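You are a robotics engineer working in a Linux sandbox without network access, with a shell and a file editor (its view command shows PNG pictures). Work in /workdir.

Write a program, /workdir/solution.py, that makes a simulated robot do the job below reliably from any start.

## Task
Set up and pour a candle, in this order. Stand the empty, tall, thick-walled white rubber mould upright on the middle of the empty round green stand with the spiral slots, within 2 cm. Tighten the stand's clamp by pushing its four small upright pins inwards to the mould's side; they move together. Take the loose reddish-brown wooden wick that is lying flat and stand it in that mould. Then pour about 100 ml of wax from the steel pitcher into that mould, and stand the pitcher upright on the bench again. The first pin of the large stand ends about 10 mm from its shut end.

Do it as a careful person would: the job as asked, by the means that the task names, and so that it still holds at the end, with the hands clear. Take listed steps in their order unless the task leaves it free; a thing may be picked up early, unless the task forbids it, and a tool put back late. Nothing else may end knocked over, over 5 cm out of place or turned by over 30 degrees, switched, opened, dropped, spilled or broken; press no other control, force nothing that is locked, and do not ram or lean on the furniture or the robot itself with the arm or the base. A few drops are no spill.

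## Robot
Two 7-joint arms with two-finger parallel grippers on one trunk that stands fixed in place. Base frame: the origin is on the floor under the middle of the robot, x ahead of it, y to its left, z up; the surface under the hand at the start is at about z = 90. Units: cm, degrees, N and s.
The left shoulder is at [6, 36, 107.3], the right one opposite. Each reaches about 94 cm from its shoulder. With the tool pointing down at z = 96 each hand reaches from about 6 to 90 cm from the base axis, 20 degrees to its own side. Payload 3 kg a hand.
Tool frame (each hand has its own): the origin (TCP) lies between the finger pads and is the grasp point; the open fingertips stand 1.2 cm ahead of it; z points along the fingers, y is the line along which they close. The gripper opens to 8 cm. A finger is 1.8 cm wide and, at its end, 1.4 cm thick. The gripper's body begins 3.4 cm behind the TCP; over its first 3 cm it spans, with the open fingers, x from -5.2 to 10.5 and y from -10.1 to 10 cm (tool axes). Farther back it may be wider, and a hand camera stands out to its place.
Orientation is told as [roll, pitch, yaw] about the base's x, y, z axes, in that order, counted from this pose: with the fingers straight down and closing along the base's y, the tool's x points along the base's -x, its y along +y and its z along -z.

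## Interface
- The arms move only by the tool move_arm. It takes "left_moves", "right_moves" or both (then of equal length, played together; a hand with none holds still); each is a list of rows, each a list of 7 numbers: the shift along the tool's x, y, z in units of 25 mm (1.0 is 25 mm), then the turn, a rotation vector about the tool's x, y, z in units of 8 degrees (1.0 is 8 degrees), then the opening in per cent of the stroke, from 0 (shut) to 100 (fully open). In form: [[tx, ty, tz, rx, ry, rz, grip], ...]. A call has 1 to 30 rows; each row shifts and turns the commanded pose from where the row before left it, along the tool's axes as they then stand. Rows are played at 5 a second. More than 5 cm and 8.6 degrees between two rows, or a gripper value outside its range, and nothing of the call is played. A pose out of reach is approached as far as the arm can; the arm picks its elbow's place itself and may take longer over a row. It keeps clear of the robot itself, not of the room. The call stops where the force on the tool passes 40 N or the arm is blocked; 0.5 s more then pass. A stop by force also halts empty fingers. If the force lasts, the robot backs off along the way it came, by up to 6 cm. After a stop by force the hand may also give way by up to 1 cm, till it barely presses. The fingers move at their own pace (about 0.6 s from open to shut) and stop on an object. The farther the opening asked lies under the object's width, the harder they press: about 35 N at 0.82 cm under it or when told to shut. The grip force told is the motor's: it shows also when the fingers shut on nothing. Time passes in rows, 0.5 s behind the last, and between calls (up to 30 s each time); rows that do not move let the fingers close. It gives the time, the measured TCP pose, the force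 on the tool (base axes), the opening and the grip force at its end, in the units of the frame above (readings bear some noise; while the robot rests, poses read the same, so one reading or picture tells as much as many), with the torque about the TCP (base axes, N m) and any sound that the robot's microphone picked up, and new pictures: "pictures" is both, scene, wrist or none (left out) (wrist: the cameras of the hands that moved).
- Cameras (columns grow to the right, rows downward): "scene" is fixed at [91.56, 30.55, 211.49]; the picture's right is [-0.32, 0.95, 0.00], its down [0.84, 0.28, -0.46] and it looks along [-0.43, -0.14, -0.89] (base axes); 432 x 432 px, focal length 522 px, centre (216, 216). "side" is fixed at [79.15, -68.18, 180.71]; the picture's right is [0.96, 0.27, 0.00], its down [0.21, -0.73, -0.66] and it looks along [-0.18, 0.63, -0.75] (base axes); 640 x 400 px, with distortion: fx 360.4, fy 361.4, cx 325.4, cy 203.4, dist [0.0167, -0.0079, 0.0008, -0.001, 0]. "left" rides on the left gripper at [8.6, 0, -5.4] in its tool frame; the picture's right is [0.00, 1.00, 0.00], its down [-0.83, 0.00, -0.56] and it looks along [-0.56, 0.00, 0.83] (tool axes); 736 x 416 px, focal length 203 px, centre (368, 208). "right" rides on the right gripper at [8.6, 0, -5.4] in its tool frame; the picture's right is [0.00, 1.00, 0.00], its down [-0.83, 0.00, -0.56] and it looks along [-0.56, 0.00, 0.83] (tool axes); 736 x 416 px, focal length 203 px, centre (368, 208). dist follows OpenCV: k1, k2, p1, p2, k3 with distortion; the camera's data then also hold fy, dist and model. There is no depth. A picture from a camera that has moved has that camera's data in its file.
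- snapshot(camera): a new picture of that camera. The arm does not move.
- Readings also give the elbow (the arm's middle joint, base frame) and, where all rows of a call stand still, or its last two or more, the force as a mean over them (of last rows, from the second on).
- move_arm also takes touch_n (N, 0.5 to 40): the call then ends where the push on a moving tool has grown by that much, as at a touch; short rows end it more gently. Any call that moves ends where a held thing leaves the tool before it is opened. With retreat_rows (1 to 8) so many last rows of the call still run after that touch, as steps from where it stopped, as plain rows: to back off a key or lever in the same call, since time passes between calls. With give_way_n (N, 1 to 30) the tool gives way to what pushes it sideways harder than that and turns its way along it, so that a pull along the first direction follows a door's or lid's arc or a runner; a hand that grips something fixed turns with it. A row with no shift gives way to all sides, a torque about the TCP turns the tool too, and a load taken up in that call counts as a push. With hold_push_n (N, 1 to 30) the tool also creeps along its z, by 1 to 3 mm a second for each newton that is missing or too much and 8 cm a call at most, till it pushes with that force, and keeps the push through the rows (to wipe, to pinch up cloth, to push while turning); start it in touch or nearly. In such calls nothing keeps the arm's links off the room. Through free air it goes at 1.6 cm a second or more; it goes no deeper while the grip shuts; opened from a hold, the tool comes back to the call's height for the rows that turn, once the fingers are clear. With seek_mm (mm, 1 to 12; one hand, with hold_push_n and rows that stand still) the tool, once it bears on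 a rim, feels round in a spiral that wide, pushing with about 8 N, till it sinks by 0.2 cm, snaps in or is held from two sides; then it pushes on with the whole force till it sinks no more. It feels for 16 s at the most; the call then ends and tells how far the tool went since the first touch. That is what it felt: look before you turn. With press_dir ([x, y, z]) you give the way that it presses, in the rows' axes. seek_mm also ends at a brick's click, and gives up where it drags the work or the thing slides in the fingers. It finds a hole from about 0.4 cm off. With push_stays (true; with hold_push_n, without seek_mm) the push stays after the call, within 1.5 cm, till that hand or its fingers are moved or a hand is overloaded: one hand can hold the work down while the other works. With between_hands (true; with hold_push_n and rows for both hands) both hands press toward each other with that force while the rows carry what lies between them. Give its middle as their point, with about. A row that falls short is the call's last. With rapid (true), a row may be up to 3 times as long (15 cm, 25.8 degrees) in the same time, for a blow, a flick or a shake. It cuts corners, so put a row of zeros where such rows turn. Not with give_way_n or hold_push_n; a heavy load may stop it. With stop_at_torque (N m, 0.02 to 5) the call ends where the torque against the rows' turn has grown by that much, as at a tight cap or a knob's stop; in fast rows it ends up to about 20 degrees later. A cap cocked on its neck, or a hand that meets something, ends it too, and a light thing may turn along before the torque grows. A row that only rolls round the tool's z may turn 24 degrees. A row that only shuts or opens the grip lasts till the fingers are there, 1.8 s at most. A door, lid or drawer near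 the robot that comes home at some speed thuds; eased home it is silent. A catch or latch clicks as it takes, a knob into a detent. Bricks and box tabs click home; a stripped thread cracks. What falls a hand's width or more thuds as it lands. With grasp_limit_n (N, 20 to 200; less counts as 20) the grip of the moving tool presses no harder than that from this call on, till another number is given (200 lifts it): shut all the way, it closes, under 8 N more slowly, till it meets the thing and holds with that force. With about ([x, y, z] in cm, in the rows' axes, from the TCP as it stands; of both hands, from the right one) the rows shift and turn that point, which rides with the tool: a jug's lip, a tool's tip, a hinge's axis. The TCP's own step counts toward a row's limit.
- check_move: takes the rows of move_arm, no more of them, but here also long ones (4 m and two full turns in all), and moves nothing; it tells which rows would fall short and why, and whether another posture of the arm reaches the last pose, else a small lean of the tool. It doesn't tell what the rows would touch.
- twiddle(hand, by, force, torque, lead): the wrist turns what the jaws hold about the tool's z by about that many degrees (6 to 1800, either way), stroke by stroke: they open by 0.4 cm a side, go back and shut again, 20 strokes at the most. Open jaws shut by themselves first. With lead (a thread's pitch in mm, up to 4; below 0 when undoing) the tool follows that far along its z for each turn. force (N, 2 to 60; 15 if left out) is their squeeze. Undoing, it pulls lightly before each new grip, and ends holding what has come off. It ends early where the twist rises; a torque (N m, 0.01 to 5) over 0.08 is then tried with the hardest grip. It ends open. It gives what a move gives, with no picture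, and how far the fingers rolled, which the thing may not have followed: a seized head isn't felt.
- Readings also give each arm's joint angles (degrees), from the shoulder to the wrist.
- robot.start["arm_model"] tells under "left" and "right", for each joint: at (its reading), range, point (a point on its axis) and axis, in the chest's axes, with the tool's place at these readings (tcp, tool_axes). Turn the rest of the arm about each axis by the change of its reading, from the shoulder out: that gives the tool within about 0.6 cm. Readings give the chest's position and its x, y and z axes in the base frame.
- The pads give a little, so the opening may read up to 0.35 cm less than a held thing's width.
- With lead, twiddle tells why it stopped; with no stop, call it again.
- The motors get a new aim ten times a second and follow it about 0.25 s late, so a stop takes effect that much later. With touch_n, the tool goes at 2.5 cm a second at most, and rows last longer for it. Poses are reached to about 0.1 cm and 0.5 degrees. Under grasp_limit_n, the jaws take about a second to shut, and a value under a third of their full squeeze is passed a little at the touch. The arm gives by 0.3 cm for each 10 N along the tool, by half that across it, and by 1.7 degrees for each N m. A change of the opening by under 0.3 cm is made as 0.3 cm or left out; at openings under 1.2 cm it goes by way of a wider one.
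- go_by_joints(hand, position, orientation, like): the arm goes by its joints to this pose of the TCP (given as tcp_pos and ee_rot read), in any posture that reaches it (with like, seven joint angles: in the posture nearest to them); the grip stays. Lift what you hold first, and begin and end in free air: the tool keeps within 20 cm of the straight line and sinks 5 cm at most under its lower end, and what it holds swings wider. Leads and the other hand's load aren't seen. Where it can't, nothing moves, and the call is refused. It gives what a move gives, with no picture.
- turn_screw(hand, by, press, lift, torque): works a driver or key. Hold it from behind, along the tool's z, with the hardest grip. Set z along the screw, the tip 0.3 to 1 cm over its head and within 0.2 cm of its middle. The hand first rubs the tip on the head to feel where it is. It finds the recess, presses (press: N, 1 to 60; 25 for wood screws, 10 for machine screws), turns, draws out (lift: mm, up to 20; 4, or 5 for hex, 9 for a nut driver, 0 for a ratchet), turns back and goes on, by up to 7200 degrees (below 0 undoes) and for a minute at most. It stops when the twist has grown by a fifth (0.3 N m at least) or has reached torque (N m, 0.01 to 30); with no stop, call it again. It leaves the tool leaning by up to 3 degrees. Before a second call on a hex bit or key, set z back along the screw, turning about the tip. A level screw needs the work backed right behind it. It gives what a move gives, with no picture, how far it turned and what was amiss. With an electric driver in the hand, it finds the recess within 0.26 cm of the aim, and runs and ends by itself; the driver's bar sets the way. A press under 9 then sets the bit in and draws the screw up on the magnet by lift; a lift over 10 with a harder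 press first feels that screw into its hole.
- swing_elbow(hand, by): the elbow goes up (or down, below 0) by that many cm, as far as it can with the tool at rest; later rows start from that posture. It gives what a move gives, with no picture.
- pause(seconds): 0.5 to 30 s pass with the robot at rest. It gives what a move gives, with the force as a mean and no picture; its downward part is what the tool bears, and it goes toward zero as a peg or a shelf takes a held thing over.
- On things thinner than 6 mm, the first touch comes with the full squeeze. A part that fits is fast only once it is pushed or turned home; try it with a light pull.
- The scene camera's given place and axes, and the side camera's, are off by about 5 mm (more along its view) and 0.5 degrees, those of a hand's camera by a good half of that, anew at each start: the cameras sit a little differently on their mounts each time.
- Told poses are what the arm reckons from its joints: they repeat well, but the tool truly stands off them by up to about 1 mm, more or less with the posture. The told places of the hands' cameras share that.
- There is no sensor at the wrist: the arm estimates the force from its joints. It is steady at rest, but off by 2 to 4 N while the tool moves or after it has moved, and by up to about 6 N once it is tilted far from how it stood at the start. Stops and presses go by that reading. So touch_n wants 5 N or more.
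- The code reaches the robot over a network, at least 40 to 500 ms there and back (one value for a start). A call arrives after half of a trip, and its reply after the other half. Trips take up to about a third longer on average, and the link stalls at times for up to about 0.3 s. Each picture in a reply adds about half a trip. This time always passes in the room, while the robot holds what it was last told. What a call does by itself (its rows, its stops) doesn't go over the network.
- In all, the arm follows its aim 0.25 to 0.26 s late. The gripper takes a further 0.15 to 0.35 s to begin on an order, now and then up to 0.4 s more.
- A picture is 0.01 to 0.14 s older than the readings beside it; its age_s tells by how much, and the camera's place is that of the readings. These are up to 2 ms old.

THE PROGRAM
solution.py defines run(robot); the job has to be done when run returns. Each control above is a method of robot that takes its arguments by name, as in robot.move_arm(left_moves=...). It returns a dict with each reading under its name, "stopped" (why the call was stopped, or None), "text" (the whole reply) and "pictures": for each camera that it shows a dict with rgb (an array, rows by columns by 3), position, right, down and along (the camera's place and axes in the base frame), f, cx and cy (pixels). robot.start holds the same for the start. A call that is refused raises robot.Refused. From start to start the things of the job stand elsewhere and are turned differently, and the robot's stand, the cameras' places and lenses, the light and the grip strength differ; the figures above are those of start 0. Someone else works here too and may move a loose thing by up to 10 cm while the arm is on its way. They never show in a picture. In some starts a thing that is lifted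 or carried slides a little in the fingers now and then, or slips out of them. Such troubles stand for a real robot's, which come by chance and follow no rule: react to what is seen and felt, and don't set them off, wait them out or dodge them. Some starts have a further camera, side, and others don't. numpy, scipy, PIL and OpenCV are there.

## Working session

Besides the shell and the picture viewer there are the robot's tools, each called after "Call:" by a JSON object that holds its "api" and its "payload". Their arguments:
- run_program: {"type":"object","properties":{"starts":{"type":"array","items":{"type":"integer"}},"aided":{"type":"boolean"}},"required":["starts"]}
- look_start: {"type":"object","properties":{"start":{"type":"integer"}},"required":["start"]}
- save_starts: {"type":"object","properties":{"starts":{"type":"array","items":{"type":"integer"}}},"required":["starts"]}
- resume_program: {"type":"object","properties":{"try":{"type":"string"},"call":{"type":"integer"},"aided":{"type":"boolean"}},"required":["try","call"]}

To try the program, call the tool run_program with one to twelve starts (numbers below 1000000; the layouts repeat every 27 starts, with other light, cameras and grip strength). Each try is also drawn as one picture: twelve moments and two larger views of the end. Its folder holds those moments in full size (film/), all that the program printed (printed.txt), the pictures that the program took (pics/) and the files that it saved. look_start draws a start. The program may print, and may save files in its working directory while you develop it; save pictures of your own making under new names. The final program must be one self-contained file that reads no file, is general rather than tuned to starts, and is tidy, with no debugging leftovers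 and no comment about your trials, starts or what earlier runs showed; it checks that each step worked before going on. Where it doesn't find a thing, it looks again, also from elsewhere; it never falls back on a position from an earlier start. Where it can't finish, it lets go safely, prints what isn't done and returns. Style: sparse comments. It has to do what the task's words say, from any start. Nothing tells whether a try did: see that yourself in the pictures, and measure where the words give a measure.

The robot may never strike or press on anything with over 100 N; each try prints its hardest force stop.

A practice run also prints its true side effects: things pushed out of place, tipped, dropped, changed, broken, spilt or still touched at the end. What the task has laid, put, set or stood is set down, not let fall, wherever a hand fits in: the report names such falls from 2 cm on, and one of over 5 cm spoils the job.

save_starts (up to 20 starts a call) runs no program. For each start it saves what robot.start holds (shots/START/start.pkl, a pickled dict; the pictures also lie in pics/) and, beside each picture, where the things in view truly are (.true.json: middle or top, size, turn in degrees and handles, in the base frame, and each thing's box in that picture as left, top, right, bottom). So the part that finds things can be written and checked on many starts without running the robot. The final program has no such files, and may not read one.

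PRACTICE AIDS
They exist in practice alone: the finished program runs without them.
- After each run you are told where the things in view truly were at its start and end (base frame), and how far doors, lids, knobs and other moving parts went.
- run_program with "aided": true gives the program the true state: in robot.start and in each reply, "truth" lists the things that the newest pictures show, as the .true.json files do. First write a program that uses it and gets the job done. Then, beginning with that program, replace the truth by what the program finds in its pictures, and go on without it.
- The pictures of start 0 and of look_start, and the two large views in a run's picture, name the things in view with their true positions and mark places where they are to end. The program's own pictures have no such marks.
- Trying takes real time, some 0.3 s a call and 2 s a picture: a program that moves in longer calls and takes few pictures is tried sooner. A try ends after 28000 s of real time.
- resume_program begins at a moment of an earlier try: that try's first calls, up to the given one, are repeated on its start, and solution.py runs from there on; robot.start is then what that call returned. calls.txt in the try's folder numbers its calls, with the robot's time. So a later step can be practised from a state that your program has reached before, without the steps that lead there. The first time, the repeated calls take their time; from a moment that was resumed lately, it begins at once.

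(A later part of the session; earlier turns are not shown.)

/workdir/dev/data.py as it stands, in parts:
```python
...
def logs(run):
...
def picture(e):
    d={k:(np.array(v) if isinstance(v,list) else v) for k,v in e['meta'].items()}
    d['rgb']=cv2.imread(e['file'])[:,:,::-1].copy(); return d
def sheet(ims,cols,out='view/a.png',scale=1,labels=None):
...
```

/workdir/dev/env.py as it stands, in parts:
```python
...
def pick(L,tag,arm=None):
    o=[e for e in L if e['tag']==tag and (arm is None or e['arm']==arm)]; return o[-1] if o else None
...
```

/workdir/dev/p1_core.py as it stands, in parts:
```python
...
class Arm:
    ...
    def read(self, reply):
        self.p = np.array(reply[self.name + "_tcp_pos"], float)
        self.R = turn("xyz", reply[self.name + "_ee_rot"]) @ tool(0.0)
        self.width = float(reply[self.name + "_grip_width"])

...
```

```bash
cd /workdir; cat dev/p2_view.py
```

```text
def chords(points):
    return np.stack([points[:-1], points[1:]], axis=1)


def line(a, b, parts):
    return chords(np.linspace(a, b, parts + 1))


def circle(radius, z, start=0.0, end=360.0, parts=40):
    a = np.radians(np.linspace(start, end, parts + 1))
    return np.stack([radius * np.cos(a), radius * np.sin(a), np.full_like(a, z)], axis=1)


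def grain_of(image, blur):
    """Direction of the edges as a vector of twice their angle, as long as they are distinct."""
    soft = cv2.GaussianBlur(image, (0, 0), blur)
    gx, gy = (cv2.Sobel(soft, cv2.CV_32F, *d, scale=0.125) for d in ((1, 0), (0, 1)))
    field = cv2.GaussianBlur(np.dstack([(gx * gx - gy * gy).mean(axis=2), (2 * gx * gy).mean(axis=2)]), (0, 0), 0.7)
    change = np.sqrt(np.linalg.norm(field, axis=2, keepdims=True)) + 1e-3
    return field / (change * (change + 2.0))


class View:
    """A picture of a hand camera, with the camera's pose in the base frame."""

    def __init__(self, picture, p, R, width, mount):
        self.picture, self.p, self.R, self.width = picture, p, R, width
        self.rgb = cv2.GaussianBlur(picture["rgb"].astype(np.float32), (0, 0), 0.7)
        self.place(mount)
        self.clear = self.beside_hand()
        self.grain = grain_of(self.rgb, 0.7)
        self.white = self.bench_colour()

    def place(self, mount):
        self.at = self.p + self.R @ (CAMERA_AT + mount[:3])
        self.axes = self.R @ CAMERA_AXES @ Rotation.from_rotvec(mount[3:]).as_matrix()

    def pixels(self, points):
        q = (points - self.at) @ self.axes
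        depth = np.maximum(q[..., 2], 0.1)
        x, y = q[..., 0] / depth, q[..., 1] / depth
        c = self.picture
        if c.get("dist") is not None:
            k1, k2, p1, p2, k3 = c["dist"]
            r2 = np.minimum(x * x + y * y, 6.0)
            bend = 1.0 + r2 * (k1 + r2 * (k2 + r2 * k3))
            x, y = (x * bend + 2 * p1 * x * y + p2 * (r2 + 2 * x * x),
                    y * bend + 2 * p2 * x * y + p1 * (r2 + 2 * y * y))
        return np.stack([c["cx"] - 0.5 + c["f"] * x, c["cy"] - 0.5 + c.get("fy", c["f"]) * y], axis=-1)

    def beside_hand(self):
        mask = np.ones(self.rgb.shape[:2], np.float32)
        half = self.width / 2.0
        tip = [(-0.1, 1.1), (1.5, 1.1), (1.55, -0.6), (-0.1, -0.6)]
        shank = [(0.75, -0.4), (1.6, -0.4), (2.85, -2.1), (2.85, -3.4), (1.25, -3.4), (1.25, -2.1)]
        solids = [[(x, side * (half + y), z) for x in (-1.0, 1.0) for y, z in outline]
                  for side in (-1, 1) for outline in (tip, shank)]
        solids.append([(x, y, -3.3) for x in (-9.0, 1.6) for y in (-25.0, 25.0)])
        for solid in solids:
            corners = self.pixels(self.p + np.array(solid) @ self.R.T)
            cv2.fillConvexPoly(mask, cv2.convexHull(np.round(corners).astype(np.int32)), 0.0)
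        return cv2.erode(mask, np.ones((5, 5), np.uint8), borderValue=0)

    def bench_colour(self):
        colours = self.rgb[::4, ::4][self.clear[::4, ::4] > 0.5] + 2.0
        grey = colours.mean(axis=1)
        low, high = np.quantile(grey, [0.65, 0.95])
        return np.median(colours[(grey >= low) & (grey <= high)], axis=0)

    def without(self, solid):
        """The same view with what lies behind a convex solid counted as hidden."""
        other = copy.copy(self)
        other.clear = self.clear.copy()
        corners = np.clip(np.round(self.pixels(solid)), -9000, 9000).astype(np.int32)
        cv2.fillConvexPoly(other.clear, cv2.convexHull(corners), 0.0)
        return other

    @staticmethod
    def sample(image, uv):
        flat = np.clip(uv, -9, 9000).reshape(-1, 2).astype(np.float32)
        padded = np.resize(flat, (-(-len(flat) // 1000) * 1000, 2)).reshape(-1, 1000, 2)
        values = cv2.remap(image, padded, None, cv2.INTER_LINEAR).reshape(-1, *image.shape[2:])
        return values[:len(flat)].reshape(uv.shape[:-1] + image.shape[2:])

    def colour(self, points):
        return self.sample(self.rgb, self.pixels(points))

    def shows(self, points):
        return self.sample(self.clear, self.pixels(points)) > 0.99

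    def support(self, edges):
        """For each edge, how well the picture's own edges run along it (-1 to 1); NaN where hidden."""
        uv = self.pixels(edges)
        dx, dy = np.moveaxis(uv[..., 1, :] - uv[..., 0, :], -1, 0)
        grain = self.sample(self.grain, uv.mean(axis=-2))
        along = (grain[..., 0] * (dy * dy - dx * dx) - grain[..., 1] * 2 * dx * dy) / (dx * dx + dy * dy + 1e-9)
        return np.where(self.sample(self.clear, uv.mean(axis=-2)) > 0.99, along, np.nan)

    def snap(self, edges, reach):
        """For each edge: the nearby pixel with the sharpest change across it, the normal, and the change."""
        a, b = self.pixels(edges).transpose(1, 0, 2)
        normal = (b - a)[:, ::-1] * [-1, 1] / (np.linalg.norm(b - a, axis=1, keepdims=True) + 1e-9)
        offsets = np.arange(-reach, reach + 0.01, 0.25)
        uv = np.linspace(a, b, 5, axis=1)[:, None] + (offsets[:, None] * normal[:, None])[:, :, None]
        half = 0.75 * normal[:, None, None]
        change = np.linalg.norm((self.sample(self.rgb, uv + half) - self.sample(self.rgb, uv - half)).mean(axis=2), axis=2)
        inner = (change.argmax(axis=1) > 0) & (change.argmax(axis=1) < len(offsets) - 1)
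        seen = self.sample(self.clear, uv).min(axis=(1, 2)) > 0.99
        return (a + b) / 2.0 + normal * peak(offsets, change)[:, None], normal, change.max(axis=1) * inner * seen


def pad_edges(width):
    """Edges of the black finger pads in the tool frame, and a point inside each."""
    edges = []
    for side in (-1, 1):
        for a, b, inside in (((0.9, 0.916, 0.7), (0.9, 0.916, -0.35), (0.9, 0.5, 0.3)),
                             ((0.65, 0.848, -0.495), (-0.7, 0.848, -0.495), (0.0, 0.5, -0.495)),
                             ((0.9, 0.25, 0.948), (0.9, 0.8, 0.948), (0.9, 0.5, 0.3)),
                             ((-0.9, 0.3, -0.495), (-0.9, 0.8, -0.495), (0.0, 0.5, -0.495))):
            edges.append([(x, side * (width / 2.0 + y), z) for x, y, z in (a, b, inside)])
    return np.array(edges)


def calibrate(view):
    """How the camera sits on its mount (shift, rotation vector), from where the open pads show."""
    edges = view.p + pad_edges(view.width) @ view.R.T
    grey = view.rgb.mean(axis=2)

    def outline(mount):
        view.place(mount)
        a, b, inside = view.pixels(edges).transpose(1, 0, 2)
        out = (b - a)[:, ::-1] * [-1, 1] / np.linalg.norm(b - a, axis=1, keepdims=True)
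        out *= np.sign(np.sum((a - inside) * out, axis=1, keepdims=True))
        return np.linspace(a, b, 8, axis=1), out[:, None]

    shifts = np.mgrid[-20:21, -20:21].reshape(2, -1).T
    best, mount = -np.inf, np.zeros(6)
    for depth in np.arange(-1.05, 1.1, 0.15):
        trial = np.r_[CAMERA_AXES[:, 2] * depth, 0, 0, 0]
        uv, out = outline(trial)
        outer, inner, core = (view.sample(grey, uv + shifts[:, None, None] + k * out) for k in (2, -2, -4))
        score = (np.clip(outer - inner, -20, 50) - 0.3 * core).mean(axis=(1, 2))
        if score.max() > best:
            trial[:3] -= CAMERA_AXES[:, :2] @ shifts[score.argmax()] * (9.0 - depth) / view.picture["f"]
            best, mount = score.max(), trial
    offsets = np.linspace(-3.0, 3.0, 25)
    for _ in range(3):
        uv, out = outline(mount)
        across = uv + offsets[:, None, None, None] * out
        rise = (view.sample(grey, across + 0.75 * out) - view.sample(grey, across - 0.75 * out)).mean(axis=2).T
        found = uv.mean(axis=1) + out[:, 0] * peak(offsets, rise)[:, None]
        weight = np.clip(rise.max(axis=1) / 22.0, 0.0, 1.0) / 0.25

        def misfit(m):
            gap = np.sum((outline(m)[0].mean(axis=1) - found) * out[:, 0], axis=1)
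            return np.r_[gap * weight, m[:3] / 0.3, m[3:] / np.radians(0.25)]

        mount = least_squares(misfit, mount, loss="soft_l1", x_scale=[1, 1, 1, 0.02, 0.02, 0.02]).x
    view.place(mount)
    return mount


def peak(positions, profiles):
    """Centre of the highest crest of each row of profiles."""
    top = profiles.argmax(axis=1)
    near = np.abs(np.arange(len(positions)) - top[:, None]) <= 4
    crest = np.maximum(profiles - 0.8 * profiles.max(axis=1, keepdims=True), 0.0) * near + 1e-9 * near
    return crest @ positions / crest.sum(axis=1)


def fit(outline, guess, views, slack=None, reaches=(3.0, 2.0, 1.5)):
    """Moves the edges outline(x, view) onto those in the pictures. slack: how far each of x may stray."""
    guess = np.array(guess, float)
    slack = np.full(len(guess), 3.0) if slack is None else np.array(slack, float)
    x = guess
    for reach in reaches:
        marks = [view.snap(outline(x, view), reach) for view in views]

        def misfit(x):
            terms = [(x - guess) / slack]
            for view, (found, normal, change) in zip(views, marks):
                gap = np.sum((view.pixels(outline(x, view)).mean(axis=1) - found) * normal, axis=1)
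                terms.append(np.arctan(gap / 0.7) * 2.0 * change / (change + 10.0))
            return np.concatenate(terms)

        x = least_squares(misfit, x, x_scale=np.minimum(slack, 3.0), max_nfev=12).x
    return x


def climb(score, guess, spread, rounds=7, tries=300):
    """Random search with a shrinking spread; score takes rows of parameters."""
    rng = np.random.default_rng(0)
    best = np.array(guess, float)
    for i in range(rounds):
        trials = best + rng.normal(size=(tries, len(best))) * spread * 0.62 ** i
        trials[0] = best
        scores = score(trials)
        best = trials[scores.argmax()]
    return best, float(scores.max())


def agreement(views, edges_of):
    """Mean support of an outline in the pictures; hidden parts count as weak."""
    values = np.concatenate([view.support(edges_of(view)) for view in views], axis=-1)
    seen = np.isfinite(values).sum(axis=-1)
    return np.nansum(values, axis=-1) / np.maximum(seen, 0.6 * values.shape[-1])


def plane(middle, half, z, cell):
    """A square grid of level points; rows run along y, columns along x."""
    steps = np.arange(-half, half, cell)
    x, y = np.meshgrid(middle[0] + steps, middle[1] + steps)
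    return np.dstack([x, y, np.full_like(x, z)])


def find_rings(views, middle, half, z, radii, count):
    """The likeliest places for level concentric circles at the height z."""
    cell = 0.15
    grid = plane(middle, half, z, cell)
    size = int(max(radii) / cell) + 4
    y, x = np.mgrid[-size:size + 1, -size:size + 1] * cell
    band = sum(np.exp(-((np.hypot(x, y) - r) / cell) ** 2) for r in radii).astype(np.float32)
    band /= band.sum()
    twice = (2.0 * np.arctan2(y, x)).astype(np.float32)
    total, weight = 0.0, 0.0
    for view in views:
        seen = view.shows(grid).astype(np.float32)
        grain = grain_of(view.colour(grid), 0.9) * seen[..., None]
        total += cv2.filter2D(grain[..., 0], -1, band * np.cos(twice)) + cv2.filter2D(grain[..., 1], -1, band * np.sin(twice))
        weight += cv2.filter2D(seen, -1, band)
    score = total / np.maximum(weight, 0.6 * len(views))
    places = []
    for _ in range(count):
        spot = grid[np.unravel_index(score.argmax(), score.shape)]
        places.append(spot)
        score[np.linalg.norm(grid - spot, axis=2) < 1.5] = -1.0
    return places
```

```bash
cd /workdir; cat dev/p3_find.py
```

```text
def flanks(view, base, low_r, high_r, height):
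    """Near part of the foot, and the two sides, of an upright round body."""
    toward, distance = bearing(view.at - base), apart(view.at, base)
    spread = max(np.degrees(np.arccos(min(low_r / max(distance, 0.1), 1.0))), 1.0)
    edges = [chords(base + circle(low_r, 0.1, toward - spread, toward + spread, 14))]
    if height > 2.0:
        for side in (heading(toward - spread), heading(toward + spread)):
            edges.append(line(base + low_r * side + 0.4 * UP, base + high_r * side + (height - 0.4) * UP, 6))
    return np.concatenate(edges) + (distance < 1.25 * low_r) * 1e4 * view.axes[:, 0]


def mould_edges(base, view):
    rims = [chords(base + circle(r, MOULD_H - 0.12)) for r in (MOULD_BORE, MOULD_R - 0.06)]
    return np.concatenate(rims + [flanks(view, base, MOULD_R, MOULD_R, MOULD_H)])


def mould_solid(base):
    return base + np.concatenate([circle(MOULD_R + 0.15, z) for z in (0.0, MOULD_H)])


def stand_edges(top, view):
    return np.concatenate([chords(top + circle(STAND_R, 0.0, parts=60)),
                           flanks(view, level(top, BENCH), STAND_R, STAND_R, 0.0)])


def fit_level(edges_of, guess, views, **options):
    """Fits a round thing whose height is known."""
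    xy = fit(lambda x, view: edges_of(level(x, guess[2]), view), guess[:2], views, **options)
    return level(xy, guess[2])


def tint(view, points):
    """Lightness, greenness and warmth at these points, relative to the bench's white; NaN where hidden."""
    red, green, blue = np.moveaxis(np.log((view.colour(points) + 2.0) / view.white), -1, 0)
    values = np.array([(red + green + blue) / 3.0, green - (red + blue) / 2.0, red - blue])
    return np.where(view.shows(points), values, np.nan)


def share(views, points, colour):
    """Which part of the points in view has this colour (the last axis counts the points)."""
    tints = np.concatenate([tint(view, points) for view in views], axis=-1)
    seen = np.isfinite(tints[0]).sum(axis=-1)
    return colour(*tints).sum(axis=-1) / np.maximum(seen, 0.3 * points.shape[-2])


def rubber(light, green, warm):
    return (light > -0.8) & (np.abs(green) < 0.06) & (np.abs(warm) < 0.1)


def sage(light, green, warm):
    return (green > 0.04) & (green < 0.18) & (warm > 0.03) & (warm < 0.22)


def wood(light, green, warm):
    return (warm > 0.3) & (green < 0.06 * warm) & (green > -0.2 * warm) & (light > -1.9)


def olive(light, green, warm):
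    return (light < -0.25) & (warm > 0.16) & (green > 0.1 * warm) & (green < 0.7 * warm)


def mould_score(base, views):
    top = base + np.concatenate([circle(r, MOULD_H) for r in (1.5, 3.9)])
    return float(agreement(views, lambda view: mould_edges(base, view)) * share(views, top, rubber))


def find_mould(views, middle, half, z=BENCH):
    """Centre of the foot of the empty mould, or None."""
    spots = find_rings(views, middle, half, z + MOULD_H - 0.1, (MOULD_BORE, MOULD_R), 6)
    bases = [fit_level(mould_edges, level(spot, z), views) for spot in spots]
    scores = [mould_score(base, views) for base in bases]
    DEBUG.append([(r2(b[:2]-middle[:2],0),round(q,2)) for b,q in zip(bases,scores) if q>0.4])
    return bases[int(np.argmax(scores))] if max(scores) > 0.3 else None


def stand_score(top, views):
    hub, rim, outside = (share(views, top + circle(r, 0.0), sage) for r in (1.7, STAND_R - 0.35, STAND_R + 0.8))
    return float(agreement(views, lambda view: stand_edges(top, view)) * hub * max(rim - outside, 0.0))


def find_patch(views, middle, half, z, colour, inside, outside, angles=(0.0,)):
    """Place and angle at which the points inside have this colour and the points outside haven't."""
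    cell = 0.2
    grid = plane(middle, half, z, cell)
    tints = np.stack([tint(view, grid) for view in views], axis=1)
    mask = (colour(*tints).sum(axis=0) / np.maximum(np.isfinite(tints[0]).sum(axis=0), 1)).astype(np.float32)
    size = int(np.linalg.norm(outside, axis=1).max() / cell) + 2
    best = (-np.inf, None, None)
    for angle in angles:
        template = np.zeros((2 * size + 1, 2 * size + 1), np.float32)
        for points, weight in ((inside, 1.0), (outside, -1.0)):
            x, y, _ = np.round(turn("z", angle) @ points.T / cell).astype(int) + size
            np.add.at(template, (y, x), weight / len(points))
        score = cv2.filter2D(mask, -1, cv2.GaussianBlur(template, (0, 0), 0.8), borderType=cv2.BORDER_CONSTANT)
        if score.max() > best[0]:
            best = (score.max(), grid[np.unravel_index(score.argmax(), score.shape)], angle)
    return best[1:]


def find_stand(views, middle, half):
    """Centre of the top of the large, empty stand, or None."""
    plate = np.concatenate([circle(1.9, 0.0), circle(STAND_R - 0.3, 0.0, parts=120)])
    spot, _ = find_patch(views, middle, half, STAND_TOP, sage, plate, circle(STAND_R + 0.5, 0.0, parts=120))
    top = fit_level(stand_edges, spot, views)
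    DEBUG.append(np.round([stand_score(top, views), apart(top, spot)], 2))
    return top if stand_score(top, views) > 0.35 else None


def pin_likeness(view, points):
    """How much a pin's top, a bright steel ring round a dark socket, shows at each point."""
    light, green, _ = tint(view, points[..., None, :] + circle(0.32, 0.0, 0.0, 330.0, 11))
    contrast = np.quantile(light, 0.25, axis=-1) - tint(view, points)[0]
    return np.nan_to_num(np.tanh(2.0 * contrast) - 8.0 * green.mean(axis=-1), nan=-1.0)


def find_pins(view, top):
    """Bearing of one of the four pins of the empty stand."""
    angles, radii = np.arange(0.0, 360.0, 1.0), np.arange(3.2, 6.0, 0.05)
    ring = circle(1.0, 0.0, 0.0, 359.0, 359)
    likeness = pin_likeness(view, level(top, PIN_TOP) + radii[:, None, None] * ring).reshape(len(radii), 4, 90).mean(axis=1)
    i, j = np.unravel_index(likeness.argmax(), likeness.shape)
    DEBUG.append((round(radii[i], 2), round(likeness.max(), 2)))
    return angles[j]


def find_pin(view, top, angle):
    """Centre of the top of the pin at about this bearing, or None."""
    along, across = np.meshgrid(np.arange(4.2, 6.1, 0.025), np.arange(-0.7, 0.7, 0.025))
    points = level(top, PIN_TOP) + along[..., None] * heading(angle) + across[..., None] * heading(angle + 90.0)
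    likeness = cv2.GaussianBlur(pin_likeness(view, points).astype(np.float32), (0, 0), 2.0)
    DEBUG.append(round(float(likeness.max()), 2))
    return points[np.unravel_index(likeness.argmax(), likeness.shape)] if likeness.max() > 0.05 else None


def wick_axes(angles):
    """Rows of heading, rise and roll to axes: along the wick from its foot, across its face, and its normal."""
    return Rotation.from_euler("ZYX", angles * [1, -1, 1], degrees=True).as_matrix()


def redness(view, points):
    _, green, warm = tint(view, points)
    return warm / 2.0 - green


def wick_scores(views, middles, axes):
    """How well wicks at these poses match: a reddish ridge that ends where it should, and a foot plate."""
    along, across = axes[:, None, :, 0], axes[:, None, :, 1]
    spots = middles[:, None] + along * (np.r_[0.2, np.linspace(1.1, WICK_L - 0.25, 18), WICK_L + 0.3] - WICK_L / 2.0)[:, None]
    corners = np.array([(-WICK_L / 2.0, y * FOOT_W / 2.0, z * FOOT_T / 2.0) for y, z in ((-1, -1), (1, -1), (1, 1), (-1, 1), (-1, -1))])
    plates = middles[:, None, None] + np.einsum("nij,ekj->neki", axes, chords(corners))
    ridges, ends = [], []
    for view in views:
        side = np.cross(along, spots - view.at)
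        side /= np.linalg.norm(side, axis=2, keepdims=True)
        half = WICK_W / 2.0 * np.abs(np.sum(across * side, axis=2, keepdims=True))
        margin = 0.1 + 2.5 * np.linalg.norm(spots - view.at, axis=2, keepdims=True) / view.picture["f"]
        inner = [redness(view, spots + k * 0.7 * half * side) for k in (-1, 1)]
        outer = [redness(view, spots + k * (half + margin) * side) for k in (-1, 1)]
        ridge = np.tanh((np.minimum(*inner) - np.maximum(np.fmax(*outer), -0.1)) / 0.15)
        ridge = np.where(np.isnan(ridge), np.tanh(np.minimum(*inner) / 0.25), ridge)
        ridges.append(ridge[:, 1:-1])
        ends.append(np.nan_to_num(np.maximum(ridge[:, [1, -2]], 0.0) - np.maximum(ridge[:, [0, -1]], 0.0)).mean(axis=1))
    ridges = np.concatenate(ridges, axis=1)
    body = np.nansum(ridges, axis=1) / np.maximum(np.isfinite(ridges).sum(axis=1), 0.7 * ridges.shape[1])
    return 0.75 * body + 0.12 * np.mean(ends, axis=0) + 0.13 * agreement(views, lambda view: plates)


def find_wick(views, middle, half, flat):
    """Middle and axes of the loose wick, lying flat on the bench or else in any pose; or None."""
    heights = [WICK_LYING] if flat else np.arange(BENCH + 0.3, BENCH + 15.0, 0.3)
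    cloud = np.concatenate([plane(middle, half, z, 0.3).reshape(-1, 3) for z in heights])
    cloud = cloud[sum(wood(*tint(view, cloud)) for view in views) >= (1 if flat else 2)]
    if len(cloud) < 8:
        return None
    rng = np.random.default_rng(0)
    a, b = cloud[rng.integers(len(cloud), size=(2, 60000))]
    pairs = np.flatnonzero(np.abs(np.linalg.norm(b - a, axis=1) - 7.0) < 4.5)[:5000]
    if not len(pairs):
        return None
    along = (b - a)[pairs] / np.linalg.norm((b - a)[pairs], axis=1, keepdims=True)
    trials = np.c_[(a + b)[pairs] / 2.0 + along * rng.normal(0.0, 2.0, (len(pairs), 1)),
                   np.degrees(np.arctan2(along[:, 1], along[:, 0])),
                   np.full(len(pairs), WICK_SLOPE) if flat else np.degrees(np.arcsin(along[:, 2])),
                   rng.uniform(-90.0, 90.0, len(pairs)) * (not flat)]

    def score(x):
        return wick_scores(views, x[:, :3], wick_axes(x[:, 3:]))

    spread = np.array([0.6, 0.6, 0.0, 4.0, 0.0, 0.0] if flat else [0.6, 0.6, 0.6, 4.0, 4.0, 30.0])
    x, _ = climb(score, trials[score(trials).argmax()], spread)
    other = np.r_[x[:3], x[3] + 180.0, WICK_SLOPE if flat else -x[4], -x[5]]
    other[:3] += 0.7 * wick_axes(x[3:])[:, 0]
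    results = [climb(score, guess, spread * 0.6) for guess in (x, other)]
    DEBUG.append([round(r[1], 2) for r in results])
    x, best = max(results, key=lambda result: result[1])
    return (x[:3], wick_axes(x[3:])) if best > (0.5 if flat else 0.3) else None


def wick_in_hand(views, arm, middle, axes):
    """Middle and axes of a wick that may have slid or swung between the pads from this pose in the tool frame."""
    def poses(x):
        swing = arm.R @ Rotation.from_euler("yz", x[:, 3:], degrees=True).as_matrix()
        return arm.p + np.einsum("nij,nj->ni", swing, middle + x[:, :3]), swing @ axes

    x, best = climb(lambda x: wick_scores(views, *poses(x)), np.zeros(5), np.array([0.5, 0.05, 0.5, 8.0, 0.7]), tries=700)
    DEBUG.append((r2(x), round(best, 2)))
    return tuple(part[0] for part in poses(x[None])) if best > 0.3 else None


def mouth(grow=0.0):
    """The pitcher's rim in its own frame: x towards the spout, z up from the middle of its foot."""
    angles = np.linspace(-180.0, 180.0, 73)
    radii = JUG_RIM_R + grow + (JUG_SPOUT - JUG_RIM_R) * np.exp(-(angles / 20.0) ** 2)
    return circle(1.0, 0.0, -180.0, 180.0, 72) * radii[:, None] + JUG_H * UP


def jug_scores(views, feet, axes):
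    def placed(points):
        return feet[:, None] + np.einsum("nij,pj->npi", axes, points)

    rim = placed(mouth())
    colour = share(views, placed(mouth(-0.45)), olive) - share(views, placed(mouth(0.45)), olive)
    return 0.5 * colour + 0.5 * agreement(views, lambda view: np.stack([rim[:, :-1], rim[:, 1:]], axis=2))


def find_jug(views, middle, half):
    """Centre of the foot of the upright pitcher and the bearing of its spout, or None."""
    inside, outside = (np.concatenate([mouth(g) for g in grows]) - JUG_H * UP for grows in ((-0.4, -2.0), (0.5,)))
    spot, angle = find_patch(views, middle, half, BENCH + JUG_H, olive, inside, outside, np.arange(0.0, 360.0, 12.0))
    x = fit(lambda x, view: chords(level(x, BENCH) + mouth() @ turn("z", x[2]).T), [*spot[:2], angle], views,
            slack=[3.0, 3.0, 30.0], reaches=(6.0, 3.0, 2.0, 1.5))
    foot = level(x, BENCH)
    score = jug_scores(views, foot[None], turn("z", x[2])[None])[0]
    DEBUG.append(round(score, 2))
    return (foot, wrap(x[2])) if score > 0.55 else None
```

```bash
cd /workdir; cat dev/aided.py; cat dev/log.py; cat dev/env.py; cat dev/data.py
```

```text
KNOWN = {}
print = note
def see(arm, tag):
    v = arm.look(tag); KNOWN.update(v.truth); return v
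def C(name): return np.array(KNOWN[name]["centre"] if name in KNOWN else KNOWN[name + " top"]["top"], float)
MOULD, STAND, WICK, JUG = "spare candle mould", "large centring stand", "spare wooden wick", "steel pouring pitcher"
def show(tag, name, arm=None):
    t = KNOWN[name]; extra = ""
    if arm: extra = f"in hand {np.round(arm.R.T @ (C(name) - arm.p), 1)} w {arm.width}"
    print(tag, t["centre"], t.get("yaw"), t.get("tilt"), t.get("now", ""), extra)
def hover(arm, tag, plan, opening):
    for i in range(6):
        p, yaw = plan()
        if i and apart(p, arm.p) < 0.3 and abs(wrap(yaw - arm.yaw())) < 3: return p, yaw
        if i > 1 or (i and apart(p, arm.p) > 1): print("MOVED", tag, np.round(p - arm.p, 1))
        arm.travel(p, yaw, opening=opening); see(arm, tag)
    return p, yaw
def jug():
    psi = KNOWN[JUG]["yaw"]; return level(C(JUG) + 1.3 * heading(psi), BENCH), psi
def jug_tool(foot, psi, side=90):
    return foot + heading(psi) * -6.3 + UP * 9.1, tool(psi + side)
def pour_pose(tip, psi, th):
    P = turn("z", psi) @ turn("y", th)
    return tip + P @ np.array([-6.3 - 5.75, 0, 9.1 - 12]), P @ tool(90)
def wall(v, m):
    a = np.radians(np.r_[54:72:2, 110:128:2]); z = np.arange(98, 90.8, -0.04)
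    P = np.stack([m[0] + 3.52 * np.cos(a)[None] + 0 * z[:, None], m[1] + 3.52 * np.sin(a)[None] + 0 * z[:, None], z[:, None] + 0 * a[None]], -1)
    return z, np.log(v.colour(P) + 1)
def wax_rough(v, m, ref):
    z, c = wall(v, m); d = np.median(c - ref, axis=1)[:, 0]
    g = d[:-6] - d[6:]; k = g.argmax()
    return max((z[k + 3] - 92.2) * 39, 1) if g[k] > 0.06 else 0.0
def top(arm, c, tag, z=116, yaw=-90):
    arm.travel(level(c, z) - tool(yaw, 25) @ CAMERA_AT, yaw, 25); return see(arm, tag)
def run(robot):
    try: job(robot)
    except Trouble as e: print("TROUBLE", e); builtins.print("TROUBLE", e)
def job(robot):
    L, R = Arm(robot, "left"), Arm(robot, "right")
    for a in (L, R): a.mount = calibrate(see(a, "start"))
    R.travel(np.array([57, -18, 118.0]), 0, 15); L.travel(np.array([53, 24, 120.0]), 0, 15)
    see(R, "survey"); see(L, "survey")
    L.travel(level(C(STAND) + [-2, 32, 0], 120), 0, 15); see(L, "parked")
    top(R, C(STAND), "stand_top", 112)
    rng = np.random.default_rng(int(abs(R.mount[0]) * 1e5)); off = rng.uniform(0, 0.2) * heading(rng.uniform(0, 360))
    p, yaw = hover(R, "mould_hover", lambda: (level(C(MOULD) - [0, 3.93, 0], 102.5), 0), 3.6)
    if R.go(level(p, 95.5), step=2, touch=8): print("touch on the way down")
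    see(R, "mould_low"); show("low", MOULD, R)
    R.jaws(0); R.go(level(p, 98.4), step=1.5); see(R, "mould_held"); show("held", MOULD, R)
    S = C(STAND)
    R.go(level(S - [0, 3.93, 0], 98.4), step=2.5); see(R, "mould_over"); show("over", MOULD, R)
    R.go(level(S - [0, 3.88, 0] + off, 97.5), step=1); see(R, "mould_over"); show("over", MOULD, R)
    R.go(level(R.aim[0], 96.2), step=0.3, touch=6); z = R.p[2]; see(R, "mould_down"); print("tcp", np.round(R.p - S, 2))
    R.jaws(3.2); R.go(level(R.p, 103), step=2); see(R, "mould_set"); print("set at", z, np.round(C(MOULD) - C(STAND), 1), np.round(off, 2))
    R.go(level(R.p, 110)); see(R, "set_high"); top(R, S, "set_top")
    S = C(STAND)
    R.travel(level(S + [0, -11, 0], 102), -90, 52, opening=0); see(R, "pins_before")
    S = C(STAND)
    R.go(level(S + [0, -8, 0], 93.3), step=2, touch=8); see(R, "pins_low")
    R.go(level(S + [0, -5.55, 0], 93.2), step=0.4, touch=10); see(R, "pins_pushed")
    R.follow([(level(S + [0, -8, 0], 94), R.aim[1]), (level(S + [0, -11, 0], 102), R.aim[1])], step=2); see(R, "pins_after")
    print("pins", [KNOWN[n]["now"] for n in KNOWN if n.startswith("first pin of the large")], np.round(C(STAND) - S, 1), np.round(C(MOULD) - C(STAND), 1))
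    top(R, C(STAND), "pins_top")
    def wick_plan():
        d = heading(KNOWN[WICK]["yaw"] + 90)
        return level(C(WICK) - 3.85 * d, 97.5), bearing(d)
    p, yaw = hover(R, "wick_hover", wick_plan, 3.4)
    R.go(level(p, 93.0), step=2, touch=8); see(R, "wick_low"); show("low", WICK, R)
    R.go(level(p, 91.35), step=0.5, touch=6); R.jaws(0, 20)
    R.go(level(p, 95), step=1.5); see(R, "wick_held"); show("held", WICK, R)
    S = C(MOULD); H = np.array([max(S[0] - 10, 42), S[1] - 13, 105.0]); Q = turn("x", 50) @ tool(90)
    R.follow([(level(p, 100), R.aim[1]), (H, Q)], step=2.5); see(R, "wick_offer"); show("offer", WICK, R)
    g = R.p + R.R @ [-9.3, 0, 1.25]; Lr = turn("x", -43) @ tool(0); L.grip = 40
    L.follow([(g - 12 * Lr[:, 2], Lr), (g - 3.5 * Lr[:, 2], Lr)]); see(L, "wick_meet"); see(R, "wick_meet"); show("meet", WICK, R)
    L.go(g, step=1, touch=6); see(L, "wick_between"); L.jaws(0, 20); R.jaws(3.6)
    R.go(R.p - 6 * R.R[:, 2], step=2); see(L, "wick_taken"); show("taken", WICK, L)
    R.go(R.p + [0, -12, 2])
    R.travel(level(S + [0, -24, 0], 110), -90, 52)
    L.follow([(level(L.p, 114), tool(0)), (level(S, 111.5), tool(0))], step=2.5, spin=6); R.go(level(S + [0, -20, 0], 104)); see(L, "wick_over"); see(R, "wick_over"); show("over", WICK, L)
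    L.go(level(S, 105.5), step=2); see(L, "wick_in"); see(R, "wick_in")
    L.go(level(S, 103.8), step=0.3, touch=5); z = L.p[2]; see(L, "wick_down"); show("down", WICK, L)
    L.jaws(2.4); L.go(level(S, 112), step=2); see(L, "wick_stood"); see(R, "wick_stood"); show(f"stood {z}", WICK)
    for attempt in range(2):
        side = [90]
        def jug_plan():
            foot, psi = jug()
            side[0] = 90 if -235 < wrap(psi + 90, -250) < 90 else -90
            return level(jug_tool(foot, psi)[0], 108), psi + side[0]
        p, yaw = hover(L, "jug_hover", jug_plan, 6.8)
        foot, psi = jug()
        L.go(level(p, 104), step=2); see(L, "jug_near")
        if L.go(level(p, 99.1), step=2, touch=8): print("touch on jug")
        see(L, "jug_low"); show("low", JUG, L)
        L.jaws(0); L.go(level(p, 102.6), step=1); see(L, "jug_held"); show("held", JUG, L)
        if side[0] == 90: break
        L.follow([jug_tool(level(foot, 93.5), psi + k, -90) for k in (-35, -70)], step=1.5, spin=6)
        L.go(level(L.p, 98.4), step=0.5, touch=7); L.jaws(6.8); L.go(level(L.p, 108)); see(L, "jug_turned")
    R.go(level(S + [0, -13.5, 0], 100.5), tool(-90, 58))
    y0 = L.yaw(); a0, r0 = bearing(foot - S), apart(foot, S); way = []
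    for u in np.linspace(0, 1, 9)[1:]:
        r = max(15.0, r0 + (15 - r0) * min(1, u * 1.3)); f = level(S + r * heading(a0 + (55 - a0) * u), 93.5)
        way.append(jug_tool(f, y0 + (-90 - y0) * u - 90))
    L.follow(way, step=1.5, spin=6); see(L, "jug_staged"); see(R, "jug_staged"); show("staged", JUG, L)
    tip = level(S + [0.9, 1.0, 0], 104.0); mid = pour_pose(level(S + [3.5, 6, 0], 105.5), 180, 20)
    L.follow([mid, pour_pose(tip, 180, 33)], step=1, spin=4); see(L, "pour")
    ref = wall(see(R, "empty"), S)[1]
    L.go(*pour_pose(tip, 180, 45), spin=2)
    th = 45; out = []; last = 0
    while th < 95:
        ml = wax_rough(see(R, f"pour {th}"), S, ref); rate = ml - last; last = ml
        if ml > 0: out.append((th, round(ml)))
        if ml + 0.7 * rate > 98: break
        if ml > 30 and rate > max((100 - ml) / 4, 2.5): robot.pause(seconds=0.8); continue
        th += 1.5 if ml < 30 else 1 if ml < 60 else 0.5
        L.go(*pour_pose(tip, 180, th), spin=1)
    print(out)
    L.go(*pour_pose(tip, 180, 33), step=1.5, spin=4); see(L, "poured"); show("poured", JUG, L); see(R, "tilted_back")
    L.follow([mid, way[-1]], step=1, spin=4)
    back = []
    for u in np.linspace(1, 0, 7)[1:]:
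        r = max(15.0, min(r0, 30) + (15 - min(r0, 30)) * min(1, u * 1.3)); back.append(jug_tool(level(S + r * heading(a0 + (55 - a0) * u), 93.5), 180))
    L.follow(back, step=1.5); see(L, "jug_back"); show("back", JUG, L)
    L.go(level(L.p, 98.2), step=0.5, touch=8); z = L.p[2]; L.jaws(6.8); L.go(level(L.p, 112)); see(L, "jug_set"); show(f"set {z}", JUG)
    print("ml", wax_rough(see(R, "end"), S, ref))
    R.go(R.p + [0, -8, 12])


import pickle, sys
LOG = []
TAG = ["start"]
def _look(self, tag=None):
    r = self.robot.snapshot(camera=self.name)
    pic = r["pictures"][self.name]
    v = View(pic, self.p, self.R, self.width, self.mount)
    v.truth = {}
    for t in r.get("truth", []):
        v.truth[t["name"] + (" top" if "top" in t else "")] = t
    f = sys._getframe(1)
    names = []
    while f and len(names) < 3:
        names.append(f.f_code.co_name); f = f.f_back
    LOG.append(dict(tag=tag or "<".join(names), arm=self.name, p=self.p, R=self.R, width=self.width, mount=self.mount, truth=v.truth,
                    told=np.array(pic["position"]), age=pic.get("age_s")))
    pickle.dump(LOG, open("log.pkl", "wb"))
    return v
Arm.look = _look
import builtins
def note(*a):
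    with open("dev.txt", "a") as f: builtins.print(*a, file=f)
ARMS = {}
_init, _follow = Arm.__init__, Arm.follow
def _i(self, robot, name): _init(self, robot, name); ARMS[name] = self
Arm.__init__ = _i
_G = np.concatenate([np.stack(np.meshgrid(*[np.linspace(a, b, 7) for a, b in zip(*box)]), -1).reshape(-1, 3) for box in list(HAND_BOXES)])
def _f(self, way, *a, **k):
    o = ARMS.get("left" if self.name == "right" else "right")
    if o is not None:
        cloud = o.p + _G @ o.R.T; p, R = self.aim; worst = 99
        for q, Q in way:
            rv = Rotation.from_matrix(R.T @ Q).as_rotvec()
            for u in np.linspace(0, 1, 6): worst = min(worst, hand_clearance(p + (q - p) * u, R @ Rotation.from_rotvec(rv * u).as_matrix(), cloud))
            p, R = q, Q
        if worst < 3: note("NEAR other hand", round(worst, 1), self.name, np.round(way[-1][0], 1))
    return _follow(self, way, *a, **k)
Arm.follow = _f
import sys,os,glob,time
sys.path.insert(0,'/workdir/dev')
from data import *
for _f in ('p1_core','p2_view','p3_find'):
    if os.path.exists(f'/workdir/dev/{_f}.py'): exec(compile(open(f'/workdir/dev/{_f}.py').read(),_f,'exec'))
MOULD, STAND, WICK, JUG = "spare candle mould", "large centring stand", "spare wooden wick", "steel pouring pitcher"
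def view(e):
    v=View(picture(e),e['p'],e['R'],e['width'],e['mount']); v.truth=e['truth']; v.tag=e['tag']; v.file=e['file']; return v
def runs(*pats): return [r for p in pats for r in sorted(glob.glob(f'/workdir/runs/{p}')) if os.path.exists(r+'/log.pkl')]
def T(e,n): 
    t=(e['truth'] if isinstance(e,dict) else e.truth).get(n); return None if t is None else np.array(t['centre'],float)
def ortho(v,c,z,half=9,res=0.04):
    g=np.arange(-half,half,res); X,Y=np.meshgrid(-g,-g,indexing='ij')
    return v.colour(np.stack([c[0]+X,c[1]+Y,np.full_like(X,z)],-1))
def draw(v,edges,col=(255,0,0),im=None,k=1):
    im=np.ascontiguousarray(v.picture['rgb'].copy()) if im is None else im
    for a,b in v.pixels(edges): cv2.line(im,tuple(np.round(((a+.5)*k-.5)*16).astype(int).tolist()),tuple(np.round(((b+.5)*k-.5)*16).astype(int).tolist()),col,1,cv2.LINE_AA,4)
    return im
def zoom(v,edge_sets,centre,half=110,k=3):
    im=cv2.resize(v.picture['rgb'],None,fx=k,fy=k,interpolation=cv2.INTER_CUBIC)
    for e,c in zip(edge_sets,((255,0,0),(0,0,255),(0,200,0))): im=draw(v,e,c,im,k)
    u,w=(v.pixels(np.array(centre,float))*k).astype(int); im=cv2.copyMakeBorder(im,2000,2000,2000,2000,0)
    u,w=np.clip([u,w],-1000,3000)
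    return im[2000+w-half*k:2000+w+half*k,2000+u-half*k:2000+u+half*k]
DEBUG=[]
def TS(e):
    t=(e['truth'] if isinstance(e,dict) else e.truth).get(STAND+' top'); return None if t is None else np.array(t['top'],float)
def pick(L,tag,arm=None):
    o=[e for e in L if e['tag']==tag and (arm is None or e['arm']==arm)]; return o[-1] if o else None
def r2(a,n=2): return None if a is None else np.round(a,n).tolist()
import pickle,glob,json,numpy as np,cv2,os
def logs(run):
    L=pickle.load(open(run+'/log.pkl','rb')); idx={}
    fs=sorted(f for f in glob.glob(run+'/pics/*.json') if not f.endswith('.true.json') and ('left' in f or 'right' in f))
    metas=[(f,json.load(open(f))) for f in fs]; k=0; out=[]
    for e in L:
        for j in range(k,len(metas)):
            f,m=metas[j]
            if e['arm'] in os.path.basename(f) and np.allclose(m['position'],e['told'],atol=1e-3) and abs(m.get('age_s',0)-(e['age'] or 0))<1e-6:
                e['file']=f[:-5]+'.png'; e['meta']=m; k=j+1; out.append(e); break
    return out
def picture(e):
    d={k:(np.array(v) if isinstance(v,list) else v) for k,v in e['meta'].items()}
    d['rgb']=cv2.imread(e['file'])[:,:,::-1].copy(); return d
def sheet(ims,cols,out='view/a.png',scale=1,labels=None):
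    o=[]
    for i,im in enumerate(ims):
        im=np.ascontiguousarray(np.clip(im,0,255).astype(np.uint8)[:,:,::-1])
        if scale!=1: im=cv2.resize(im,None,fx=scale,fy=scale,interpolation=cv2.INTER_CUBIC if scale>1 else cv2.INTER_AREA)
        if labels: cv2.putText(im,str(labels[i]),(3,14),0,0.5,(0,0,255),1)
        o.append(im)
    H=max(i.shape[0] for i in o);W=max(i.shape[1] for i in o)
    o=[cv2.copyMakeBorder(i,0,H-i.shape[0],0,W-i.shape[1],0) for i in o]
    while len(o)%cols:o.append(np.zeros_like(o[0]))
    cv2.imwrite(out,np.vstack([np.hstack(o[i:i+cols]) for i in range(0,len(o),cols)]))
def plot(x,ys,w=450,h=300,xt=1.0,yt=0.2):
    im=np.full((h,w,3),255,np.uint8); ys=np.array(ys,float); x=np.array(x,float)
    y0,y1=np.nanmin(ys),np.nanmax(ys); X=lambda x:(x-xa)/(xb-xa)*(w-40)+35; Y=lambda y:h-18-(y-y0)/(y1-y0+1e-9)*(h-25)
    xa,xb=x.min(),x.max()
    for t in np.arange(np.ceil(xa/xt)*xt,xb+1e-9,xt): cv2.line(im,(int(X(t)),0),(int(X(t)),h-18),(220,220,220)); cv2.putText(im,f'{t:g}',(int(X(t))-8,h-4),0,0.35,(0,0,0))
    for t in np.arange(np.ceil(y0/yt)*yt,y1,yt): cv2.line(im,(35,int(Y(t))),(w,int(Y(t))),(220,220,220)); cv2.putText(im,f'{t:.2g}',(0,int(Y(t))+3),0,0.35,(0,0,0))
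    for i,y in enumerate(ys):
        c=cv2.cvtColor(np.uint8([[[i*150/len(ys),255,210]]]),cv2.COLOR_HSV2RGB)[0,0].tolist(); k=np.isfinite(y)
        cv2.polylines(im,[np.stack([X(x[k]),Y(y[k])],1).astype(np.int32)],False,c,1,cv2.LINE_AA)
    return im
```

```bash
cd /workdir; ls /tmp/t*.py; cat /tmp/t8.py; cat runs/018_start9/dev.txt; cat runs/018_start8/dev.txt; nproc; ls runs/018_start9
```

```text
/tmp/t.py
/tmp/t1.py
/tmp/t2.py
/tmp/t3.py
/tmp/t4.py
/tmp/t5.py
/tmp/t6.py
/tmp/t7.py
/tmp/t8.py
exec(open('/workdir/dev/env.py').read())
L=logs('runs/017_start4'); S=[TS(e) for e in L if TS(e) is not None][0];W=[T(e,WICK) for e in L if T(e,WICK) is not None][0]
ims=[]
for e in L[2:5]:
    v=view(e); s=fit_level(stand_edges,S,[v]); print(e['file'][-22:],r2(s-S),round(stand_score(s,[v]),2), [round(float(share([v],S+circle(r,0),sage)),2) for r in (1.7,6.5,7.65)],v.white)
    ims.append(zoom(v,[stand_edges(S,v)[::2],line(W-[0,6.35,-.3],W+[0,6.35,-.3],8)[::2]],S+[-4,-3,0],half=75,k=3))
sheet(ims,3)
low [65.3, -19.2, 93.5] -173.0 0  in hand [0.1 3.9 2. ] w 3.57
held [65.4, -19.3, 96.4] -174.0 0  in hand [-0.1  3.8  2. ] w 0.87
over [55.0, 4.9, 96.4] -174.0 0  in hand [-0.1  3.9  2. ] w 0.87
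over [55.0, 5.0, 95.4] -174.0 0  in hand [-0.   3.8  2. ] w 0.87
tcp [ 0.01 -3.81  6.6 ]
set at 97.0 [0.  0.  4.6] [0.02 0.06 0.  ]
pins [0.44] [0.  0.3 0. ] [0.  0.1 4.6]
low [45.0, -2.6, 90.4] 0.0 93  in hand [-3.9  0.   2.6] w 3.39
held [44.9, -2.7, 94.1] 0.0 93  in hand [-3.8  0.1  0.9] w 1.36
offer [44.9, -4.3, 107.3] 0.0 43  in hand [-3.8  0.1  1. ] w 1.36
meet [45.0, -4.3, 107.3] 0.0 43  in hand [-3.8 -0.   1. ] w 1.36
taken [44.9, -4.4, 107.3] 0.0 43  in hand [0.2 0.1 5.6] w 0.09
over [45.3, 7.1, 90.4] -1.0 93  in hand [ 9.7  1.6 21.1] w 0.09
down [45.3, 7.1, 90.4] -1.0 93  in hand [ 9.8  1.6 13.4] w 0.09
stood 103.8 [45.3, 7.1, 90.4] -1.0 93  
low [44.2, 32.4, 96.0] 72.0 0  in hand [-0.  -5.   3.2] w 6.79
held [44.1, 32.1, 99.5] 72.0 1  in hand [-0.  -4.8  3.1] w 4.47
staged [65.1, 17.7, 99.5] -180.0 1  in hand [-0.  -4.9  3.1] w 4.47
[(66.0, 1), (67.5, 3), (69.0, 28), (70.5, 51), (70.5, 62), (70.5, 72), (70.5, 76), (71.0, 76), (71.5, 83), (71.5, 86), (72.0, 87), (72.5, 92), (72.5, 97)]
poured [65.2, 6.3, 102.9] -179.0 32  in hand [-0.1 -4.9  3. ] w 4.47
back [46.1, 33.5, 99.6] -179.0 2  in hand [-0.  -4.9  3. ] w 4.47
set 99.12 [46.0, 33.5, 96.0] -179.0 0  
ml 101.39999999998038
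low [63.8, -24.7, 93.5] 173.0 0  in hand [0.  3.9 2. ] w 3.58
held [63.8, -24.8, 96.4] 174.0 0  in hand [0.1 3.8 2. ] w 0.86
over [59.9, 4.8, 96.4] 174.0 0  in hand [0.  3.8 2. ] w 0.86
over [60.0, 4.8, 95.5] 174.0 0  in hand [0.  3.8 2.1] w 0.86
tcp [ 0.1  -4.04  6.62]
set at 97.02 [-0.1 -0.2  4.6] [ 0.05 -0.14  0.  ]
pins [0.3] [0.  0.5 0. ] [ 0.  -0.2  4.6]
low [50.0, -2.6, 90.4] 0.0 93  in hand [-3.8  0.   2.7] w 3.39
held [50.0, -2.6, 94.1] 0.0 93  in hand [-3.8 -0.   0.9] w 1.34
offer [50.0, -4.6, 107.3] 1.0 43  in hand [-3.8 -0.   0.9] w 1.34
meet [50.0, -4.6, 107.3] 1.0 43  in hand [-3.8 -0.   0.9] w 1.34
taken [50.0, -4.7, 107.3] 0.0 43  in hand [-0.  -0.   5.6] w 0.1
over [59.9, 5.2, 105.3] 0.0 0  in hand [ 0.  -0.   6.2] w 0.08
down [59.9, 5.3, 98.5] 0.0 0  in hand [ 0.1 -0.   5.4] w 0.08
stood 103.85 [59.9, 5.3, 98.4] 0.0 0  
low [47.0, 35.4, 96.0] 62.0 0  in hand [-0.  -5.   3.1] w 6.82
TROUBLE the left arm stopped short (stopped in row 4 (left hand): the held thing left the tool; the commanded pose is now the measured one)
2
calls.txt
dev.txt
film
film.png
log.pkl
pics
printed.txt
solution.py
```

```bash
cd /workdir; cat > /tmp/s1.py <<'E'
exec(open('/workdir/dev/env.py').read())
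L=logs('/workdir/runs/018_start7')
tags=[('mould_held','right'),('mould_over','right'),('wick_held','right'),('wick_offer','right'),('wick_meet','left'),('wick_taken','left'),('wick_over','left'),('wick_over','right'),('wick_stood','right'),('jug_held','left'),('jug_staged','left'),('poured','left')]
sheet([picture(pick(L,*t))['rgb'] for t in tags],3,'/workdir/view/a.png',0.8,[t[0]+' '+t[1] for t in tags])
E
python3 /tmp/s1.py
```

```text
(no output)
```

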